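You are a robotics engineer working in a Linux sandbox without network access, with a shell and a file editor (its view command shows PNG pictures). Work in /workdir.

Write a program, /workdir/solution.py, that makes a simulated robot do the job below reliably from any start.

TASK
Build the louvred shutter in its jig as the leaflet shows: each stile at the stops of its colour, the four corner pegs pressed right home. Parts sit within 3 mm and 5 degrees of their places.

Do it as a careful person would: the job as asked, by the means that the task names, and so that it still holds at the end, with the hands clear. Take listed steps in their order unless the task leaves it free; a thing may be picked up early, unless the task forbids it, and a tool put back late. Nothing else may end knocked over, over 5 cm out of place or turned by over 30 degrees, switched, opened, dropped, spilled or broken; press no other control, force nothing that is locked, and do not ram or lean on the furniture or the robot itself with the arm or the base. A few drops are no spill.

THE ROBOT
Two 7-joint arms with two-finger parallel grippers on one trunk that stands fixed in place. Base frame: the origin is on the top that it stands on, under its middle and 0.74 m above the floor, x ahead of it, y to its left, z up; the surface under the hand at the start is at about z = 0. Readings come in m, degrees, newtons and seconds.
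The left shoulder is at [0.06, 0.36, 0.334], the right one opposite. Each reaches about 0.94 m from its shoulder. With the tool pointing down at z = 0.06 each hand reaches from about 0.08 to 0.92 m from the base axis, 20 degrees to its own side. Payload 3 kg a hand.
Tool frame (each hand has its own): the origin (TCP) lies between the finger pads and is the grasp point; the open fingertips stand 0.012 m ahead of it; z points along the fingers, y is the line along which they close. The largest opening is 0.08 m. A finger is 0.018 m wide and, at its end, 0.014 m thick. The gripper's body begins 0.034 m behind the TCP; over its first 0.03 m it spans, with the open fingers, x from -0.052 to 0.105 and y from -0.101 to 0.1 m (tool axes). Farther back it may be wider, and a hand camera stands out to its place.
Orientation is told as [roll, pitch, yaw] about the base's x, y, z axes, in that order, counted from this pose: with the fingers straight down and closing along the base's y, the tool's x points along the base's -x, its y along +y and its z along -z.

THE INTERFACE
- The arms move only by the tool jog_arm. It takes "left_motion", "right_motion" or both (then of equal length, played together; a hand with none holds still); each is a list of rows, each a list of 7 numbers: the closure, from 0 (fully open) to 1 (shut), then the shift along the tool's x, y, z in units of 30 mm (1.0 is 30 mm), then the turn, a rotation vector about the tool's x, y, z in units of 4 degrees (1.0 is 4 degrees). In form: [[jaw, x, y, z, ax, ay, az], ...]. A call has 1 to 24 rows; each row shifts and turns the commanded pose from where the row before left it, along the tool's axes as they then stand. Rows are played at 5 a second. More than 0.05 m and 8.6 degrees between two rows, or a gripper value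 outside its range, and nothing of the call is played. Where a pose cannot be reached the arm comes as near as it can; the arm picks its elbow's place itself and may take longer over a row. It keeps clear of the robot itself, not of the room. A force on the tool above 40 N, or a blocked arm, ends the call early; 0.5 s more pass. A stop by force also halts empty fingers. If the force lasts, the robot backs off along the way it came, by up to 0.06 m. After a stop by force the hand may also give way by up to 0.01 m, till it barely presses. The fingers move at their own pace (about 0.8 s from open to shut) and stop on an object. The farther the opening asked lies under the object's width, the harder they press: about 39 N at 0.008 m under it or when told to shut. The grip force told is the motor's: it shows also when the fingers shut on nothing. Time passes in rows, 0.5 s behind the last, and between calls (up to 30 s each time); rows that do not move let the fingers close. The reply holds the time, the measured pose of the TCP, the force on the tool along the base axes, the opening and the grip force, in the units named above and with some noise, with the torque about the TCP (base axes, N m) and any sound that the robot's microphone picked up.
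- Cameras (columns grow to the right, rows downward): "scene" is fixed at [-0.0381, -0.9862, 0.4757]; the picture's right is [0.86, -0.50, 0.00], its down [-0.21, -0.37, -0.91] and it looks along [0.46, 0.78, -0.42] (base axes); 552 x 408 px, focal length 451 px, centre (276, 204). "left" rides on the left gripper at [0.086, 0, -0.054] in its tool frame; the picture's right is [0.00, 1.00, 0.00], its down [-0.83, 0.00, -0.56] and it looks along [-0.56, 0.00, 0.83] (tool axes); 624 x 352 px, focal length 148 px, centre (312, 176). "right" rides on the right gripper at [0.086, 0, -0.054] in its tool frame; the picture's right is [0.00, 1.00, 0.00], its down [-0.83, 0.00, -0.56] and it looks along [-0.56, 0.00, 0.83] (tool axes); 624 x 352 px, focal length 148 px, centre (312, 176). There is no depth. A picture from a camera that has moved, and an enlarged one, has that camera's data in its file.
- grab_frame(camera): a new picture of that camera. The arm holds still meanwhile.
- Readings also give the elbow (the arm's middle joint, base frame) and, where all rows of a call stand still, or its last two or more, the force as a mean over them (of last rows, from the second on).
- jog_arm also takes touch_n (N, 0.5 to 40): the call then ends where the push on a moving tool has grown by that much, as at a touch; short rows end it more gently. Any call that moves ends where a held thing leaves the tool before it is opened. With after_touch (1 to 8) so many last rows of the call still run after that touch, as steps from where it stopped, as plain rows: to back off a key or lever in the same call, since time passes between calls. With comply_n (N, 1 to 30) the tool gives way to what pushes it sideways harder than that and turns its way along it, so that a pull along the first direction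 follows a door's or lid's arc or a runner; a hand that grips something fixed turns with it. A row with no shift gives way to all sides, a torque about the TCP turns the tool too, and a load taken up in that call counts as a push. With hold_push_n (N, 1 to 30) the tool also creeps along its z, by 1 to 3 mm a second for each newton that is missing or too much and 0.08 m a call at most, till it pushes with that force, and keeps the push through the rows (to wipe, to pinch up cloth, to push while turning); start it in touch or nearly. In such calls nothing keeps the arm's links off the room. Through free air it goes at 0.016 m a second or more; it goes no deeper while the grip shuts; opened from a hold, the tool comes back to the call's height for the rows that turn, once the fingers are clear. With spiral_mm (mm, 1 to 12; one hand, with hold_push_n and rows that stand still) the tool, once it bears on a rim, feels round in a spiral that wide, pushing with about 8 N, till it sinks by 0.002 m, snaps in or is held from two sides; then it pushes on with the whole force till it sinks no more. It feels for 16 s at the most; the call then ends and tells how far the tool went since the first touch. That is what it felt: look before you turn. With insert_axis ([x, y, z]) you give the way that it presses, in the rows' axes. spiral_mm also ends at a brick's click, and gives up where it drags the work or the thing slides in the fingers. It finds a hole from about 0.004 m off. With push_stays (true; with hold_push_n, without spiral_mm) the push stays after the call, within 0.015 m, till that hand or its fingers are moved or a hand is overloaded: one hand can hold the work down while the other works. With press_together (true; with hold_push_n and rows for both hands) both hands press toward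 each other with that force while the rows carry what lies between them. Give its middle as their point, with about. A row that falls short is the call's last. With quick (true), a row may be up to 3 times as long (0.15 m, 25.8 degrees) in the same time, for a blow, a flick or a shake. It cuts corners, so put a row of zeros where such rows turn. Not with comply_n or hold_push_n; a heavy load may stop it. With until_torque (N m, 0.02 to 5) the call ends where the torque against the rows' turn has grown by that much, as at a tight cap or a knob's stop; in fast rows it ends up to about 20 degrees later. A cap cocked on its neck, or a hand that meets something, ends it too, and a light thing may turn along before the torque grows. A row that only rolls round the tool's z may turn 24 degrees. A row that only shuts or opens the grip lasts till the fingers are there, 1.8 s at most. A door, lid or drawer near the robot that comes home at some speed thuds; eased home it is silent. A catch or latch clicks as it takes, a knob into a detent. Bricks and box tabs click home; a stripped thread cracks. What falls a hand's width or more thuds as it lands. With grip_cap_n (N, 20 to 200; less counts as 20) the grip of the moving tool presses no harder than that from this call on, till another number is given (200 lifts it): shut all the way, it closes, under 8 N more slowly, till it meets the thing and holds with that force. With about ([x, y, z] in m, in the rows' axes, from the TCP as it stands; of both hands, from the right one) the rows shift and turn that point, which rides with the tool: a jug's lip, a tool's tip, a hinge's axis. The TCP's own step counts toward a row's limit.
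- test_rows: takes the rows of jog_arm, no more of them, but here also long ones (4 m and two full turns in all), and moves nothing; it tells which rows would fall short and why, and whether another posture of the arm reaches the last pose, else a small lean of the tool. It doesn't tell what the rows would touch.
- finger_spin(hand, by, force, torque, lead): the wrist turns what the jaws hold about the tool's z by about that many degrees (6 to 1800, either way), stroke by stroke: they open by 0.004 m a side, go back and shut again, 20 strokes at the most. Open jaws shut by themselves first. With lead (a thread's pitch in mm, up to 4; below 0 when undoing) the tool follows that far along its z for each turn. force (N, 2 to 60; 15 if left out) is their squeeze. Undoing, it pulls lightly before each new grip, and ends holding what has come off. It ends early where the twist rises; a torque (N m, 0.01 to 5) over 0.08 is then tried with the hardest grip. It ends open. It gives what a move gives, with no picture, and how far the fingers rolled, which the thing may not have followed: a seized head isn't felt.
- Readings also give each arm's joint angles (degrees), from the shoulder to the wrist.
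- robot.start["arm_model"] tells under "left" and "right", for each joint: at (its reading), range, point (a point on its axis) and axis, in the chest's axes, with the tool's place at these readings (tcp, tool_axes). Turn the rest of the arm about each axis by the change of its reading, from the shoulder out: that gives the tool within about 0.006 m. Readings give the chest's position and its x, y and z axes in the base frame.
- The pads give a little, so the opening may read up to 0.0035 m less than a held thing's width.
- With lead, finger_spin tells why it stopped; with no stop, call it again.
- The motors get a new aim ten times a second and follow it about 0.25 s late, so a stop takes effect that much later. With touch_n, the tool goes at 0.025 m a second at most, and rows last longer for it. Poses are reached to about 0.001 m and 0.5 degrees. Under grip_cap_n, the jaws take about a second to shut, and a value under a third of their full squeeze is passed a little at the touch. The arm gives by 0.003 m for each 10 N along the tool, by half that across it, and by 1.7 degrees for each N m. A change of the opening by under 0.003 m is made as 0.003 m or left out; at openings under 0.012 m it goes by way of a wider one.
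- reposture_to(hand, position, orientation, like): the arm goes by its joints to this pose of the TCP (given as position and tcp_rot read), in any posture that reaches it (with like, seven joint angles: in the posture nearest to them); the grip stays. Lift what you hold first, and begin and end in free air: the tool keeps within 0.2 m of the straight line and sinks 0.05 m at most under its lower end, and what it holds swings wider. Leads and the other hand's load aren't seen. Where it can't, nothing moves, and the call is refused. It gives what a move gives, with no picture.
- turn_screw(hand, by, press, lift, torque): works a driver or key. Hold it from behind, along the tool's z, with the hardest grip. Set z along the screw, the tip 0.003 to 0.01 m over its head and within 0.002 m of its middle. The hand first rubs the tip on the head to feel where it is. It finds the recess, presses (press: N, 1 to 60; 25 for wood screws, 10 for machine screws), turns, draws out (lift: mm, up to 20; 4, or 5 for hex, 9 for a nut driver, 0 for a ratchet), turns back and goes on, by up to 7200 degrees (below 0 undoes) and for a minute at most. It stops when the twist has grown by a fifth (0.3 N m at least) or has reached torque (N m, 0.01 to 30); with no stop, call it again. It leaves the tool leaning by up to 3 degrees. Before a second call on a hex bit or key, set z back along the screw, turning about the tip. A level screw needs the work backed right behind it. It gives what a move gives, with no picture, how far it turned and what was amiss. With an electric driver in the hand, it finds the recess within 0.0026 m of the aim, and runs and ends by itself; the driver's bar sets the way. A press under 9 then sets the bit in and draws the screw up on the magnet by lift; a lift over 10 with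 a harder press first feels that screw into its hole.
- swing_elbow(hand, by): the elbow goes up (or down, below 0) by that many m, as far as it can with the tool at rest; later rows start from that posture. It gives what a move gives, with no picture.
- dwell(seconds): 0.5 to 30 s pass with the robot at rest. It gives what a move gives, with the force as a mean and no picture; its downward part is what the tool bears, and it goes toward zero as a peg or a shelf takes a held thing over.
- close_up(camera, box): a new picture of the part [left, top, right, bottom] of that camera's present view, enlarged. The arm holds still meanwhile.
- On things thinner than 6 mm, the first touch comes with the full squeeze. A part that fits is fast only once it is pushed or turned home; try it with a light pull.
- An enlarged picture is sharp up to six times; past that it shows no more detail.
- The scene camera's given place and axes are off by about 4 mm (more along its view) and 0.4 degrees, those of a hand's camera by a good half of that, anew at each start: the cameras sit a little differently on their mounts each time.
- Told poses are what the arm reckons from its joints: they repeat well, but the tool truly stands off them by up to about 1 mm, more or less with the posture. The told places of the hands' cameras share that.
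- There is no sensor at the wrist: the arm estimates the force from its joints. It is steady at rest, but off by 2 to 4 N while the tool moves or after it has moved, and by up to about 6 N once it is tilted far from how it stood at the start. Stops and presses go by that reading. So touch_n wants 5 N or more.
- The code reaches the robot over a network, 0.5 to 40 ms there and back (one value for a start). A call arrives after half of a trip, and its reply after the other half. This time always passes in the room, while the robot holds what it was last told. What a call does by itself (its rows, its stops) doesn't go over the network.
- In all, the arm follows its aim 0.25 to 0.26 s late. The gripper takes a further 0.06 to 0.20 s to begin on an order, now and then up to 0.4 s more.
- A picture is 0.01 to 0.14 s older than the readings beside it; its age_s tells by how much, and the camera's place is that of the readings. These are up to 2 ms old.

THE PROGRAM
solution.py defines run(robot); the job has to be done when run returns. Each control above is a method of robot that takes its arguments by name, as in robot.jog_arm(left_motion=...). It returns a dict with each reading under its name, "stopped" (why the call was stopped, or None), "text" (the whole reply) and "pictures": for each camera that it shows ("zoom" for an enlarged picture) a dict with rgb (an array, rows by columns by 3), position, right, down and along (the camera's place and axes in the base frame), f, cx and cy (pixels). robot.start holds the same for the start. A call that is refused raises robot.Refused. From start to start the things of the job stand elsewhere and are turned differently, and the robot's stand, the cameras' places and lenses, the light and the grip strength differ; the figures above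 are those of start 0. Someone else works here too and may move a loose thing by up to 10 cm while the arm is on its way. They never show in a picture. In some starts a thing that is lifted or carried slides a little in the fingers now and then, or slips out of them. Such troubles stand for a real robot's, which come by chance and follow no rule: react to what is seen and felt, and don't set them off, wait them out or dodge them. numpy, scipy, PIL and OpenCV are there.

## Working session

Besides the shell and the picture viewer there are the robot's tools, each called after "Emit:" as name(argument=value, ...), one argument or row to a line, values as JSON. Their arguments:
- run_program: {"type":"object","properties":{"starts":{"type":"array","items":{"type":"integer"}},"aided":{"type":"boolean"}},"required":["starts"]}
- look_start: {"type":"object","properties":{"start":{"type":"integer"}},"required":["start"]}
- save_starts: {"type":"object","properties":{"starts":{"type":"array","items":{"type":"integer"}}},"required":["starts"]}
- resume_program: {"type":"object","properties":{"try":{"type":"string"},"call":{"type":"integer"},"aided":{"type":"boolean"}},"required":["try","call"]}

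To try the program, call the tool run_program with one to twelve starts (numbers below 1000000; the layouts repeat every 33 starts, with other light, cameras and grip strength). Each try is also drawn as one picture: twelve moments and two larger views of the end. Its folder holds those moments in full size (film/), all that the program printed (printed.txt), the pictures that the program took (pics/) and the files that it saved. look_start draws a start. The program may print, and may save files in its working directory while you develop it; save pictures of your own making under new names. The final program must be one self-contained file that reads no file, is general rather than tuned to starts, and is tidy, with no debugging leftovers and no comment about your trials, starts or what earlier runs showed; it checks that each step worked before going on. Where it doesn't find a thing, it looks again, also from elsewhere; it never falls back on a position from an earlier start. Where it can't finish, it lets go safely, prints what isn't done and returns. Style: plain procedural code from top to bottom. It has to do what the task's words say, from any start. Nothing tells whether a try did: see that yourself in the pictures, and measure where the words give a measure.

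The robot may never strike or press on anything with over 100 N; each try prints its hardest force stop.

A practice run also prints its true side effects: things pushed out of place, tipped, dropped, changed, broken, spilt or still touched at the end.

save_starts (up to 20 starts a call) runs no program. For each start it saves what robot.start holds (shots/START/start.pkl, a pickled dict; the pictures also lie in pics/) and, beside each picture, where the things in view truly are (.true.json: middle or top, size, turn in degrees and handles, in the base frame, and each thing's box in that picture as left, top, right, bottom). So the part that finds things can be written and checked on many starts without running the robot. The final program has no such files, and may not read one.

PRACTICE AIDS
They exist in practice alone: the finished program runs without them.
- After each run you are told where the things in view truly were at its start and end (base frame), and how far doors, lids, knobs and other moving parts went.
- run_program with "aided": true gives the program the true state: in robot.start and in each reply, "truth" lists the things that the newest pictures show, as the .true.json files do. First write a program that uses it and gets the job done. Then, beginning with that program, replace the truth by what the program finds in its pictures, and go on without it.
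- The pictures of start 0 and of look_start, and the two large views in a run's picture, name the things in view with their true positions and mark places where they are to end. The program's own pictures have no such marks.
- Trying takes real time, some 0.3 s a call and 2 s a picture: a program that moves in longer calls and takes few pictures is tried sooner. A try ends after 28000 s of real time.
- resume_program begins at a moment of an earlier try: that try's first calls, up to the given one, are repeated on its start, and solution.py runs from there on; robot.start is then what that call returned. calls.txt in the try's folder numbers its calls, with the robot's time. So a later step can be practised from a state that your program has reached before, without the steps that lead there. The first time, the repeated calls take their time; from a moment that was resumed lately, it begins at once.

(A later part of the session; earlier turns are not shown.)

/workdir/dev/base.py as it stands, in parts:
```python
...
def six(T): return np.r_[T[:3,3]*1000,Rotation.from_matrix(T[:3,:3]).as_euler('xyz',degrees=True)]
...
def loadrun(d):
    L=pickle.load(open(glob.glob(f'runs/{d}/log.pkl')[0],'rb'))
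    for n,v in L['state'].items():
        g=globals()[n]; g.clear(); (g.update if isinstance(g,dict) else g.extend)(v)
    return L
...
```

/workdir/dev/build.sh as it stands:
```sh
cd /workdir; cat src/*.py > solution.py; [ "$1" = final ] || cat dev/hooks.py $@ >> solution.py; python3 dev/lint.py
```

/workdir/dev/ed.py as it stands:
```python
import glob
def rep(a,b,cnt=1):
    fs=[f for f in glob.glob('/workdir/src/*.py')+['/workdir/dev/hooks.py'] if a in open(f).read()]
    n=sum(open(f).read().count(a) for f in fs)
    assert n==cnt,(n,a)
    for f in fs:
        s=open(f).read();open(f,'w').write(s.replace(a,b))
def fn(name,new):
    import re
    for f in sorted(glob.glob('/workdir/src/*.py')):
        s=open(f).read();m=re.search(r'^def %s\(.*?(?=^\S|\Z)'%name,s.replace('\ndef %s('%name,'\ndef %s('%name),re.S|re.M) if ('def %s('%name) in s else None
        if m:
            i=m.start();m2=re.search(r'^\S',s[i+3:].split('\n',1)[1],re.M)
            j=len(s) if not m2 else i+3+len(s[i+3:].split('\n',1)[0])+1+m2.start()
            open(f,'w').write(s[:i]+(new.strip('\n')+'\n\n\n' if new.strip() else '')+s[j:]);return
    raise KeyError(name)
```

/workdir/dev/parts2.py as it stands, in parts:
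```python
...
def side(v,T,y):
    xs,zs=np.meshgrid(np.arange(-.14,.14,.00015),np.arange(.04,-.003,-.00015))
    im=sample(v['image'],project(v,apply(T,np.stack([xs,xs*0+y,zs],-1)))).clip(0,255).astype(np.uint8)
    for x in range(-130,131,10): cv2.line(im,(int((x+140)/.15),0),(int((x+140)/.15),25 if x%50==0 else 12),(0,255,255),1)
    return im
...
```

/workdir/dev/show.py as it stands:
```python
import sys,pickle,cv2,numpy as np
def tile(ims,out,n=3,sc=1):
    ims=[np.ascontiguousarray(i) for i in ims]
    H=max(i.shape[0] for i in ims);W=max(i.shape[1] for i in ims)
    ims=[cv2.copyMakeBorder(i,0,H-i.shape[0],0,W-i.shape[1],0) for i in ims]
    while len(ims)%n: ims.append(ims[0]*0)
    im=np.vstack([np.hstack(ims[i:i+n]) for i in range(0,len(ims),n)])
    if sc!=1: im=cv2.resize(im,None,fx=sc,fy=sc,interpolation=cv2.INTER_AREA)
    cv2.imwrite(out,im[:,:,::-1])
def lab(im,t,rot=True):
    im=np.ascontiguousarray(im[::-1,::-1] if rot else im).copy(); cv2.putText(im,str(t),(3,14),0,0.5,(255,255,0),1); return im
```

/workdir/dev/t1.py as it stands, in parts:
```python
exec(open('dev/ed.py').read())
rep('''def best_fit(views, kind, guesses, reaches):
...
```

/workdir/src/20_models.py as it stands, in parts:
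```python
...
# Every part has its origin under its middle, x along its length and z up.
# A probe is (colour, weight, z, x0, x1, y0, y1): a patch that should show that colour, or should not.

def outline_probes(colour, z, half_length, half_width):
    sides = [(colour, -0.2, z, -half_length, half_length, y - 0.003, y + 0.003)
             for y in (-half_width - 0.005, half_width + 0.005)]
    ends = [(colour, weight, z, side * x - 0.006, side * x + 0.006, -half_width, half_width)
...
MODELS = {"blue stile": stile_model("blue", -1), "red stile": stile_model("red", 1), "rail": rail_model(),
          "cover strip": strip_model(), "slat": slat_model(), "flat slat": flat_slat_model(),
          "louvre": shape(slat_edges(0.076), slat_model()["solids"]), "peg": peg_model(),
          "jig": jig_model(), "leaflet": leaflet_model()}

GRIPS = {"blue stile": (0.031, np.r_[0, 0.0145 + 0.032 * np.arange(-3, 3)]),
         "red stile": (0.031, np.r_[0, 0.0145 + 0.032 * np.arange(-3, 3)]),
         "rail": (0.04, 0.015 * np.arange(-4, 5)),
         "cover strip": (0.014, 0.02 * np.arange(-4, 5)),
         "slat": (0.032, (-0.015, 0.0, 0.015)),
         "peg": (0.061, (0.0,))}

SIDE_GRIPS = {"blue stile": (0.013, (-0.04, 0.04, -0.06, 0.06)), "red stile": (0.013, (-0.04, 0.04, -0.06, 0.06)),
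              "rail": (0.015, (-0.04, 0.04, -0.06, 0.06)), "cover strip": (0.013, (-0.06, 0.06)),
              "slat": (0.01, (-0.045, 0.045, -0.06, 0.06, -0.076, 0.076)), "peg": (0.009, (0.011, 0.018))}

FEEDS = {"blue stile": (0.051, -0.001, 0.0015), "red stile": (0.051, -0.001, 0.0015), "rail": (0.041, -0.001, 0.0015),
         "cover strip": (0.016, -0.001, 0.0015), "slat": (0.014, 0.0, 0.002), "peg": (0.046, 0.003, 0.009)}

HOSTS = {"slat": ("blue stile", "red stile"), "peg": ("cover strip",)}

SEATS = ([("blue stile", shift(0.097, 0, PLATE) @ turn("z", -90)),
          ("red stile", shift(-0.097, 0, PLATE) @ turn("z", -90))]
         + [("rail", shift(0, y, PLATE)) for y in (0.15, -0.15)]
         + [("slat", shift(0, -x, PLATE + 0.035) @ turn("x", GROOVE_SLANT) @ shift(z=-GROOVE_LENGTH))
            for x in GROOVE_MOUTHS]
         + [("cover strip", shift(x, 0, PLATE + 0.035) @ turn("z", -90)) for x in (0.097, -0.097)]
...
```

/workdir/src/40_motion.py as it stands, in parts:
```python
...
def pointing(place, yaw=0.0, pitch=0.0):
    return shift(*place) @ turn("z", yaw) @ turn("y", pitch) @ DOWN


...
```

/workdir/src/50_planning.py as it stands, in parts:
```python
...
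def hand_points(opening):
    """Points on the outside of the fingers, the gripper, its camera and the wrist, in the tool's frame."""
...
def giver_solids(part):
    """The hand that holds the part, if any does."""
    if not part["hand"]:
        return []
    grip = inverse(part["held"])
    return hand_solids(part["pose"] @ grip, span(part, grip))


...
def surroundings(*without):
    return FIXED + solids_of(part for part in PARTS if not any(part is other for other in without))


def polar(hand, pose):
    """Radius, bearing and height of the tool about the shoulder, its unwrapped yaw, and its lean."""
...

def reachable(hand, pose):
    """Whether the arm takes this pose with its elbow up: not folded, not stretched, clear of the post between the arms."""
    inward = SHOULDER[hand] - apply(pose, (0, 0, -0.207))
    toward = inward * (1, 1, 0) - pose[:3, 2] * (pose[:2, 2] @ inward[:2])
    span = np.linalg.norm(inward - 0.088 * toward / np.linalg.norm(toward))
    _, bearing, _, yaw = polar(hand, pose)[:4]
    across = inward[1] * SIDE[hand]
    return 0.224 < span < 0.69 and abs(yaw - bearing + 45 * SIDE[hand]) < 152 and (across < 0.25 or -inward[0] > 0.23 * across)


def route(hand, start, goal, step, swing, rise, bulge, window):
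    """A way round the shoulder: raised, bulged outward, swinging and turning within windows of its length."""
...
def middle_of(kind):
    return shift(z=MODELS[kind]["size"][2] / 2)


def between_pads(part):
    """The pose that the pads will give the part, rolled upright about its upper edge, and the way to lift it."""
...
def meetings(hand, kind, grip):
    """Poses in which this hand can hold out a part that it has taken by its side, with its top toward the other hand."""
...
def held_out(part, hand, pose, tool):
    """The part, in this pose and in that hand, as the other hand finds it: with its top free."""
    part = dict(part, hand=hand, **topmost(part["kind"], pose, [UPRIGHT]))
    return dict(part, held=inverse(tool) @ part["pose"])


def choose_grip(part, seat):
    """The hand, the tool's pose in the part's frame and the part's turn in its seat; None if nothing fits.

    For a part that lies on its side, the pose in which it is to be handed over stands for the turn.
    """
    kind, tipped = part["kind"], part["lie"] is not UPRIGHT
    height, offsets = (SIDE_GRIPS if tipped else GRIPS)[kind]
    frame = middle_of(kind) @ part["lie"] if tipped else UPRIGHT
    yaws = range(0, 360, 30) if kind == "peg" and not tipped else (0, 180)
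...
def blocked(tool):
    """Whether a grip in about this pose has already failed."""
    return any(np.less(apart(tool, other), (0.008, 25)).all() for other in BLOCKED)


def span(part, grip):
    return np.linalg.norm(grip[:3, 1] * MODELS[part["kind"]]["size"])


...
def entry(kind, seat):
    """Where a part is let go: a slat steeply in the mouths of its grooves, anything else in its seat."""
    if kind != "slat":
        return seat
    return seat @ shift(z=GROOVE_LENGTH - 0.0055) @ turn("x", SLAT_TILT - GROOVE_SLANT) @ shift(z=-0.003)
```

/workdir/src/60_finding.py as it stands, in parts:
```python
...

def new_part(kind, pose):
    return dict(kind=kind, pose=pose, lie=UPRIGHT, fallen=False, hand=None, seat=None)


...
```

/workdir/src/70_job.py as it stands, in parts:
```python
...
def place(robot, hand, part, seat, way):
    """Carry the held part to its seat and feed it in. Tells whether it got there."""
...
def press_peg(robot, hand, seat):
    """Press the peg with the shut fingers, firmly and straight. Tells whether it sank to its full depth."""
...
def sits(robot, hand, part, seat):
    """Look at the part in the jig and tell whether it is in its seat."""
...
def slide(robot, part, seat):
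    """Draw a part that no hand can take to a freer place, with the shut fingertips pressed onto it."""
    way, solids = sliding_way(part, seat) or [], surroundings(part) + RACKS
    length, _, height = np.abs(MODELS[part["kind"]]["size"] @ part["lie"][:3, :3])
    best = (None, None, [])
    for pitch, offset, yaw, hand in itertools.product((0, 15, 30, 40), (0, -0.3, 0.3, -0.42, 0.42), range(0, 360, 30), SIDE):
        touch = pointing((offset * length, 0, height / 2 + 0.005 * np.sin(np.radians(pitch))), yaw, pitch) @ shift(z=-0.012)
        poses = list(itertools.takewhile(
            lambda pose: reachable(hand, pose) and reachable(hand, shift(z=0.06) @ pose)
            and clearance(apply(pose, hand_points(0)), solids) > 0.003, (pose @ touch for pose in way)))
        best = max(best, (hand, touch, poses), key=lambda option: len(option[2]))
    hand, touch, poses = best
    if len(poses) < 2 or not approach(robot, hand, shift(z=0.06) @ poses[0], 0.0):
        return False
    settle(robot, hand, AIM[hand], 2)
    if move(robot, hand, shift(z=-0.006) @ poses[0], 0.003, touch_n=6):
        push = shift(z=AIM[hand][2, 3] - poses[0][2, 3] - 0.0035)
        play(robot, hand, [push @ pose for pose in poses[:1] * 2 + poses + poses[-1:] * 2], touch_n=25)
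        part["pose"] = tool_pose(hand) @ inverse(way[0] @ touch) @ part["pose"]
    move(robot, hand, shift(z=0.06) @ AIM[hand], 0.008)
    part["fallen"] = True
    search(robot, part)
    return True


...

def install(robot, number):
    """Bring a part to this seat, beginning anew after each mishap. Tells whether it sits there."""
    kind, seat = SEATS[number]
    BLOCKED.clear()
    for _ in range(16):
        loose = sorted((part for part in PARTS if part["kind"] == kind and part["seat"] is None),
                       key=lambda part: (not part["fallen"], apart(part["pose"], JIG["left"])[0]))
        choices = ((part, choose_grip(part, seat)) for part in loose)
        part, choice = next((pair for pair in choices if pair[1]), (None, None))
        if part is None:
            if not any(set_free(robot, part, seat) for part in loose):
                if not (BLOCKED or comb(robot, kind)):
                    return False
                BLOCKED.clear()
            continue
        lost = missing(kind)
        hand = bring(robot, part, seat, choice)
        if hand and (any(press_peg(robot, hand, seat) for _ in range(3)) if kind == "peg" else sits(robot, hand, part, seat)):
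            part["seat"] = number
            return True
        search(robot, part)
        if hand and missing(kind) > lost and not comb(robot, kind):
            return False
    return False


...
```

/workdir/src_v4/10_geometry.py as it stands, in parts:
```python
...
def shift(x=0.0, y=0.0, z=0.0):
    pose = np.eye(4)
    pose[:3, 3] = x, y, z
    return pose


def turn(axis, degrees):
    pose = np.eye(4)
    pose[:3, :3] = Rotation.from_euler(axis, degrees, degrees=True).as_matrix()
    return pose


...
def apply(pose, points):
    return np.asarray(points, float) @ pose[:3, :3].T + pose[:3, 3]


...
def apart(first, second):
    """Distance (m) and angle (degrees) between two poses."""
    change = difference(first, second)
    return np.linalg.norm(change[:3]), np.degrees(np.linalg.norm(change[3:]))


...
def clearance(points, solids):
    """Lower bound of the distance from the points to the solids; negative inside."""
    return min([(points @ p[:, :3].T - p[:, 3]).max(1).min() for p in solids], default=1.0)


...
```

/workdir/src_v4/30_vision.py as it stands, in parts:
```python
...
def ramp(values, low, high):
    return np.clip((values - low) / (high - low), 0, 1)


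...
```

```bash
cd /workdir && cat > src/00_head.py <<'E'
"""Build the louvred shutter in its jig: two stiles, two rails, seven slats, two cover strips and four pegs.

The hands' cameras find the jig and the parts by colour and measure them by fitting models of their edges.
Each part is picked up, measured in the fingers, fed in by feel and then checked in its seat.
A part that has been moved or has slipped out is looked for and fetched anew, from hand to hand if it lies on its side.

Poses are 4 x 4 matrices; lengths are in m, angles in degrees and forces in N.
"""
import contextlib
import itertools

import cv2
import numpy as np
from scipy import ndimage
from scipy.spatial.transform import Rotation

# The robot
SIDE = {"left": 1, "right": -1}
OTHER = {"left": "right", "right": "left"}
DOWN = np.diag([-1.0, 1.0, -1.0, 1.0])              # the tool's axes when it points straight down
WIDE = 0.08                                         # the largest opening
FELL_SHORT = "the arm fell short"
EDGE_STEP, EDGE_NOISE = 5.0, 1.5                    # the faintest edge in grey levels; its scatter in pixels

# The bench and the kit
BENCH_DEPTH = 0.79
PLATE, STOPS, HOLDERS = 0.012, 0.059, 0.025         # heights of the jig's floor, its stops and the parts' holders
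GROOVE_SLANT, GROOVE_LENGTH = 35.0, 0.0328
GROOVE_MOUTHS = 0.0041 + 0.032 * np.arange(-3, 4)   # along a stile
UPRIGHT = np.eye(4)

# Feeding parts in
SLAT_TILT = 21.0                                    # the most that the hand can lean between the rails
DIP_TILT, INSET, PLAY = 3.0, 0.0025, 0.0005         # a stile or rail dips in this far from its stop, and ends this near

# How far (x, y, z, roll, pitch, yaw) a thing that stands on the bench may be from where its colour shows it
ON_TOP = (0.02, 0.02, 0.001, 0.1, 0.1, 5)

# Places (hand, x, y) from which the whole bench can be looked over
STATIONS = [("left", 0.32, 0.4), ("left", 0.46, 0.42), ("right", 0.3, -0.38), ("right", 0.55, -0.38),
            ("right", 0.42, -0.1), ("left", 0.3, 0.55), ("right", 0.36, -0.53), ("right", 0.64, -0.45),
            ("left", 0.6, 0.48), ("left", 0.36, 0.25), ("right", 0.3, -0.25), ("left", 0.22, 0.05)]

# What is known so far; the dictionaries other than NOW have one entry for each hand
NOW = {}                                            # the newest readings
AIM, JAWS, SPAN = {}, {}, {}                        # the commanded pose and opening; the width of the part to hold
LENS, MOUNT, GAIN = {}, {}, {}                      # the camera as told, its error on its mount, its white balance
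SHOULDER, JIG = {}, {}                              # the shoulder's place; the jig's pose as this hand sees it
PARTS = []                                          # the parts that have been found, see new_part
FIXED, RACKS = [], []                               # solids: what stands fast, and the holders of slats and pegs
HOMES = []                                          # where the parts lay when they were found
BLOCKED = []                                        # grips that have failed for the present seat


E
cat > /tmp/e2.py <<'E'
exec(open('dev/ed.py').read())
rep('''# A probe is (colour, weight, z, x0, x1, y0, y1): a patch that should show that colour, or should not.
''','''# A probe is (colour, weight, z, x0, x1, y0, y1): a patch that should show that colour, or should not.
# A model also tells: period, the turn about z after which it looks the same; turns, the ways in which it fits its
# seat; rolls, the sides on which it may come to lie; alike, the poses that can't be told apart; level, the height at
# which it stands in its holder.
''')
rep('GRIPS = {"blue stile": (0.031,','# Grips from above: the height of the TCP over the part\'s foot, and the places along the part\nGRIPS = {"blue stile": (0.031,')
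rep('SIDE_GRIPS = {"blue stile": (0.013, (-0.04, 0.04, -0.06, 0.06)), "red stile": (0.013, (-0.04, 0.04, -0.06, 0.06)),\n              "rail": (0.015, (-0.04, 0.04, -0.06, 0.06)), "cover strip": (0.013, (-0.06, 0.06)),\n              "slat": (0.01, (-0.045, 0.045, -0.06, 0.06, -0.076, 0.076)), "peg": (0.009, (0.011, 0.018))}',
'''# The same for a part that lies on its side, counted from its middle; they leave room for the other hand
SIDE_GRIPS = {"blue stile": (0.013, (-0.04, 0.04, -0.06, 0.06)),
              "red stile": (0.013, (-0.04, 0.04, -0.06, 0.06)),
              "rail": (0.015, (-0.04, 0.04, -0.06, 0.06)),
              "cover strip": (0.013, (-0.06, 0.06)),
              "slat": (0.01, (-0.045, 0.045, -0.06, 0.06, -0.076, 0.076)),
              "peg": (0.009, (0.011, 0.018))}''')
rep('''FEEDS = {"blue stile": (0.051, -0.001, 0.0015), "red stile": (0.051, -0.001, 0.0015), "rail": (0.041, -0.001, 0.0015),
         "cover strip": (0.016, -0.001, 0.0015), "slat": (0.014, 0.0, 0.002), "peg": (0.046, 0.003, 0.009)}''',
'''# Heights over the place where a part is let go: at which it starts in, to which it is fed, and that is deep enough
FEEDS = {"blue stile": (0.051, -0.001, 0.0015),
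         "red stile": (0.051, -0.001, 0.0015),
         "rail": (0.041, -0.001, 0.0015),
         "cover strip": (0.016, -0.001, 0.0015),
         "slat": (0.014, 0.0, 0.002),
         "peg": (0.046, 0.003, 0.009)}''')
rep('HOSTS = {"slat"','# The parts whose grooves or holes take a slat or a peg\nHOSTS = {"slat"')
rep('SEATS = ([("blue stile"','# The seats in the jig\'s frame, in the order of the leaflet\nSEATS = ([("blue stile"')
rep('''def new_part(kind, pose):
''','''def new_part(kind, pose):
    """lie turns its upper side to z; fallen is set once it has left its first place; hand holds it; seat is its number."""
''')
E
python3 /tmp/e2.py; sh dev/build.sh final; awk 'length>120 {print FILENAME":"FNR": "length": "$0}' src/*.py; cat dev/lint.py
```

```text
undefined [] unused []
src/20_models.py:74: 128:     section = np.array([(a * y, 0.015 + b * z) for y, z in ((0.003, 0.013), (0.0007, 0.015)) for a in (-1, 1) for b in (-1, 1)])
src/20_models.py:88: 124:     edges += [[(0.004 * np.cos(a), 0.004 * np.sin(a), z) for z in (0.007, 0.059)] for a in (bearing - half, bearing + half)]
src/30_vision.py:140: 121:         warm, yellow, light = 100 * (red - green) / total, 100 * (green - blue) / total, total / np.percentile(total, 45)
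src/30_vision.py:141: 121:         share = {"wood": ramp(warm + 3 * ramp(light, 1.15, 1.5), 6.5, 8.5) * ramp(warm, 22, 16) * ramp(light, 0.85, 1.1),
src/50_planning.py:62: 123:     """Whether the arm takes this pose with its elbow up: not folded, not stretched, clear of the post between the arms."""
src/50_planning.py:68: 127:     return 0.224 < span < 0.69 and abs(yaw - bearing + 45 * SIDE[hand]) < 152 and (across < 0.25 or -inward[0] > 0.23 * across)
src/50_planning.py:187: 121:     """Poses in which this hand can hold out a part that it has taken by its side, with its top toward the other hand."""
src/50_planning.py:222: 124:                 rolls = [abs(place[3] - place[1] + 30 * SIDE[hand]) for place in (polar(hand, taking), polar(hand, giving))]
src/50_planning.py:224: 127:                         + 10 * polar(hand, taking)[0] + (3 * abs(way[0, 2] + giving[0, 2]) if tipped else 40 * abs(way[1, 2])))
src/50_planning.py:231: 124:                   for tool, spare, away, near in ((taking, 0.012, up, solids + beside), (giving, 0.007, (0, 0, 1), solids)))
src/50_planning.py:283: 130:     steps = [shift(x) @ turn("z", angle) for angle in (0, -4, 4) for x in (0.012, -0.012)] + [shift(y=y) for y in (0.006, -0.006)]
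src/60_finding.py:58: 123:     """lie turns its upper side to z; fallen is set once it has left its first place; hand holds it; seat is its number."""
src/60_finding.py:217: 122:         PARTS[:] = [other for other in PARTS if other["seat"] is not None or apart(other["pose"], part["pose"])[0] > 0.12]
src/70_job.py:107: 125:                 marks.append([apply(p, (along, 0, model["size"][2])) for p in (nominal, pose if backing > 0.4 else nominal)])
src/70_job.py:216: 123:         return reachable(hand, pose @ grip) and reachable(hand, shift(z=0.08) @ pose @ grip), room + bonus * (room > 0.002)
src/70_job.py:278: 125:     for pitch, offset, yaw, hand in itertools.product((0, 15, 30, 40), (0, -0.3, 0.3, -0.42, 0.42), range(0, 360, 30), SIDE):
src/70_job.py:279: 124:         touch = pointing((offset * length, 0, height / 2 + 0.005 * np.sin(np.radians(pitch))), yaw, pitch) @ shift(z=-0.012)
src/70_job.py:366: 126:         if hand and (any(press_peg(robot, hand, seat) for _ in range(3)) if kind == "peg" else sits(robot, hand, part, seat)):
import symtable,builtins,sys
src=open('solution.py').read();t=symtable.symtable(src,'s','exec');top={s.get_name() for s in t.get_symbols() if s.is_assigned() or s.is_imported()};used=set()
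def go(t):
    for s in t.get_symbols():
        if s.is_global() and s.is_referenced(): used.add(s.get_name())
    for c in t.get_children(): go(c)
go(t)
print('undefined',[n for n in used if n not in top and not hasattr(builtins,n)],'unused',[n for n in top if n not in used and n[0]!='_' and n not in('run','os')])
```

```bash
cd /workdir && cat > /tmp/e3.py <<'E'
exec(open('dev/ed.py').read())
rep('''    section = np.array([(a * y, 0.015 + b * z) for y, z in ((0.003, 0.013), (0.0007, 0.015)) for a in (-1, 1) for b in (-1, 1)])
''','''    section = np.array([(a * y, 0.015 + b * z)
                        for y, z in ((0.003, 0.013), (0.0007, 0.015)) for a in (-1, 1) for b in (-1, 1)])
''')
rep('''for z in (0.007, 0.059)] for a in (bearing - half, bearing + half)]''','''for z in (0.007, 0.059)]
              for a in (bearing - half, bearing + half)]''')
rep('''        warm, yellow, light = 100 * (red - green) / total, 100 * (green - blue) / total, total / np.percentile(total, 45)
        share = {"wood": ramp(warm + 3 * ramp(light, 1.15, 1.5), 6.5, 8.5) * ramp(warm, 22, 16) * ramp(light, 0.85, 1.1),
''','''        warm, yellow = 100 * (red - green) / total, 100 * (green - blue) / total
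        light = total / np.percentile(total, 45)
        glare = 3 * ramp(light, 1.15, 1.5)
        share = {"wood": ramp(warm + glare, 6.5, 8.5) * ramp(warm, 22, 16) * ramp(light, 0.85, 1.1),
''')
fn('reachable','''
def reachable(hand, pose):
    """Whether the arm takes this pose with its elbow up: not folded, stretched, twisted or across the trunk."""
    inward = SHOULDER[hand] - apply(pose, (0, 0, -0.207))
    toward = inward * (1, 1, 0) - pose[:3, 2] * (pose[:2, 2] @ inward[:2])
    stretch = np.linalg.norm(inward - 0.088 * toward / np.linalg.norm(toward))
    _, bearing, _, yaw = polar(hand, pose)[:4]
    across = inward[1] * SIDE[hand]
    return (0.224 < stretch < 0.69 and abs(yaw - bearing + 45 * SIDE[hand]) < 152
            and (across < 0.25 or -inward[0] > 0.23 * across))
''')
rep('"""Poses in which this hand can hold out a part that it has taken by its side, with its top toward the other hand."""','"""Poses in which this hand can hold out a part, taken by its side, with its top toward the other hand."""')
fn('choose_grip','''
def grip_options(part, seat):
    """All grips within reach, the easiest first: (hand, grip, way, the tool's pose at taking and at giving)."""
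    kind, tipped = part["kind"], part["lie"] is not UPRIGHT
    height, offsets = (SIDE_GRIPS if tipped else GRIPS)[kind]
    frame = middle_of(kind) @ part["lie"] if tipped else UPRIGHT
    yaws = range(0, 360, 30) if kind == "peg" and not tipped else (0, 180)
    pose, up = between_pads(part)
    options = []
    for hand, offset, yaw, pitch in itertools.product(SIDE, offsets, yaws, (0, 6, 12, 18, 22, 26, 30, -6, -12, -17)):
        grip = frame @ pointing((offset, 0, height + 0.004 * np.sin(np.radians(abs(pitch)))), yaw, pitch)
        taking = pose @ grip
        if hand == part["hand"] or not all(reachable(hand, shift(*(up * rise)) @ taking) for rise in (0, 0.04, 0.08)):
            continue
        for way in meetings(hand, kind, grip) if tipped else MODELS[kind]["turns"]:
            giving = way @ grip if tipped else entry(kind, JIG[hand] @ seat) @ way @ grip
            if all(reachable(hand, shift(z=rise) @ giving) for rise in (0, 0.06)):
                first, last = polar(hand, taking), polar(hand, giving)
                rolls = [abs(place[3] - place[1] + 30 * SIDE[hand]) for place in (first, last)]
                cost = abs(offset) / 0.02 + max(pitch / 15, -pitch / 6) + (rolls[0] + 1.5 * rolls[1]) / 120
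                cost += 10 * first[0] + (3 * abs(way[0, 2] + giving[0, 2]) if tipped else 40 * abs(way[1, 2]))
                options.append((cost, (hand, grip, way, taking, giving)))
    return [option for _, option in sorted(options, key=lambda item: item[0])]


def room_for(tool, opening, away, solids):
    """The hand's clearance in this pose and just off it."""
    points = apply(tool, hand_points(opening))
    return clearance(np.vstack([points + rise * np.array(away) for rise in (0.001, 0.012, 0.024)]), solids)


def choose_grip(part, seat):
    """The hand, the tool's pose in the part's frame and the part's turn in its seat; None if nothing fits.

    For a part that lies on its side, the pose in which it is to be handed over stands for the turn.
    """
    solids, beside, up = surroundings(part) + RACKS, giver_solids(part), between_pads(part)[1]
    best, room = None, -0.002
    for hand, grip, way, taking, giving in grip_options(part, seat):
        gap = min(room_for(taking, span(part, grip) + 0.012, up, solids + beside),
                  room_for(giving, span(part, grip) + 0.007, (0, 0, 1), solids))
        if gap < room + 0.0003 or blocked(taking):
            continue
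        if part["lie"] is UPRIGHT or choose_grip(held_out(part, hand, way, giving), seat):
            best, room = (hand, grip, way), gap
            if gap > (0.015 if beside else 0.002):
                break
    return best
''')
rep('''    steps = [shift(x) @ turn("z", angle) for angle in (0, -4, 4) for x in (0.012, -0.012)] + [shift(y=y) for y in (0.006, -0.006)]
''','''    steps = [shift(x) @ turn("z", angle) for angle in (0, -4, 4) for x in (0.012, -0.012)]
    steps += [shift(y=0.006), shift(y=-0.006)]
''')
rep('''    """lie turns its upper side to z; fallen is set once it has left its first place; hand holds it; seat is its number."""
''','''    """lie: which side is up; fallen: it has left its first place; hand: what holds it; seat: which one it fills."""
''')
rep('''        PARTS[:] = [other for other in PARTS if other["seat"] is not None or apart(''','''        PARTS[:] = [other for other in PARTS
                    if other["seat"] is not None or apart(''')
rep('''                marks.append([apply(p, (along, 0, model["size"][2])) for p in (nominal, pose if backing > 0.4 else nominal)])
''','''                mark = (along, 0, model["size"][2])
                marks.append([apply(nominal, mark), apply(pose if backing > 0.4 else nominal, mark)])
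''')
rep('''        return reachable(hand, pose @ grip) and reachable(hand, shift(z=0.08) @ pose @ grip), room + bonus * (room > 0.002)
''','''        return all(reachable(hand, shift(z=rise) @ pose @ grip) for rise in (0, 0.08)), room + bonus * (room > 0.002)
''')
rep('''    best = (None, None, [])
    for pitch, offset, yaw, hand in itertools.product((0, 15, 30, 40), (0, -0.3, 0.3, -0.42, 0.42), range(0, 360, 30), SIDE):
        touch = pointing((offset * length, 0, height / 2 + 0.005 * np.sin(np.radians(pitch))), yaw, pitch) @ shift(z=-0.012)
''','''    best, offsets = (None, None, []), length * np.array([0, -0.3, 0.3, -0.42, 0.42])
    for pitch, offset, yaw, hand in itertools.product((0, 15, 30, 40), offsets, range(0, 360, 30), SIDE):
        touch = pointing((offset, 0, height / 2 + 0.005 * np.sin(np.radians(pitch))), yaw, pitch) @ shift(z=-0.012)
''')
rep('''        if hand and (any(press_peg(robot, hand, seat) for _ in range(3)) if kind == "peg" else sits(robot, hand, part, seat)):
''','''        if hand and finish(robot, hand, part, seat):
''')
rep('''def install(robot, number):
''','''def finish(robot, hand, part, seat):
    """Press a peg home, or look at any other part. Tells whether it is in its seat."""
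    if part["kind"] == "peg":
        return any(press_peg(robot, hand, seat) for _ in range(3))
    return sits(robot, hand, part, seat)


def install(robot, number):
''')
E
python3 /tmp/e3.py; sh dev/build.sh; awk 'length>120 {print FILENAME":"FNR": "length": "$0}' src/*.py
cat > dev/t12.py <<'E'
exec(open('dev/base.py').read())
L=loadrun('028_start30')
PARTS[:]=L['views'][min(i for i in L['views'] if i>128)]['parts']
for p in PARTS: p['lie']=UPRIGHT
for n in (1,2,4,11,13):
    k,s=SEATS[n];p=[p for p in PARTS if p['kind']==k][0];t=time.time();c=choose_grip(p,s);print(k,c and (c[0],six(c[1]),six(c[2])),time.time()-t)
E
python3 dev/t12.py
```

```text
undefined [] unused []
red stile ('left', array([  0.  ,   0.  ,  32.24, 180.  , -18.  , 180.  ]), array([0., 0., 0., 0., 0., 0.])) 0.14376473426818848
rail ('right', array([  0.,   0.,  40., 180.,   0., 180.]), array([  0.,   0.,   0.,   0.,   0., 180.])) 0.19782471656799316
slat ('right', array([  0. ,   0. ,  33.5, 180. , -22. , 180. ]), array([0., 0., 0., 0., 0., 0.])) 0.04905533790588379
cover strip ('left', array([  0.  ,   0.  ,  14.83, 180.  , -12.  , 180.  ]), array([0., 0., 0., 0., 0., 0.])) 0.07207560539245605
peg ('right', array([  0.,   0.,  61., 180.,   0., 180.]), array([ 0.,  0.,  0.,  0.,  0., 90.])) 0.21242070198059082
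```

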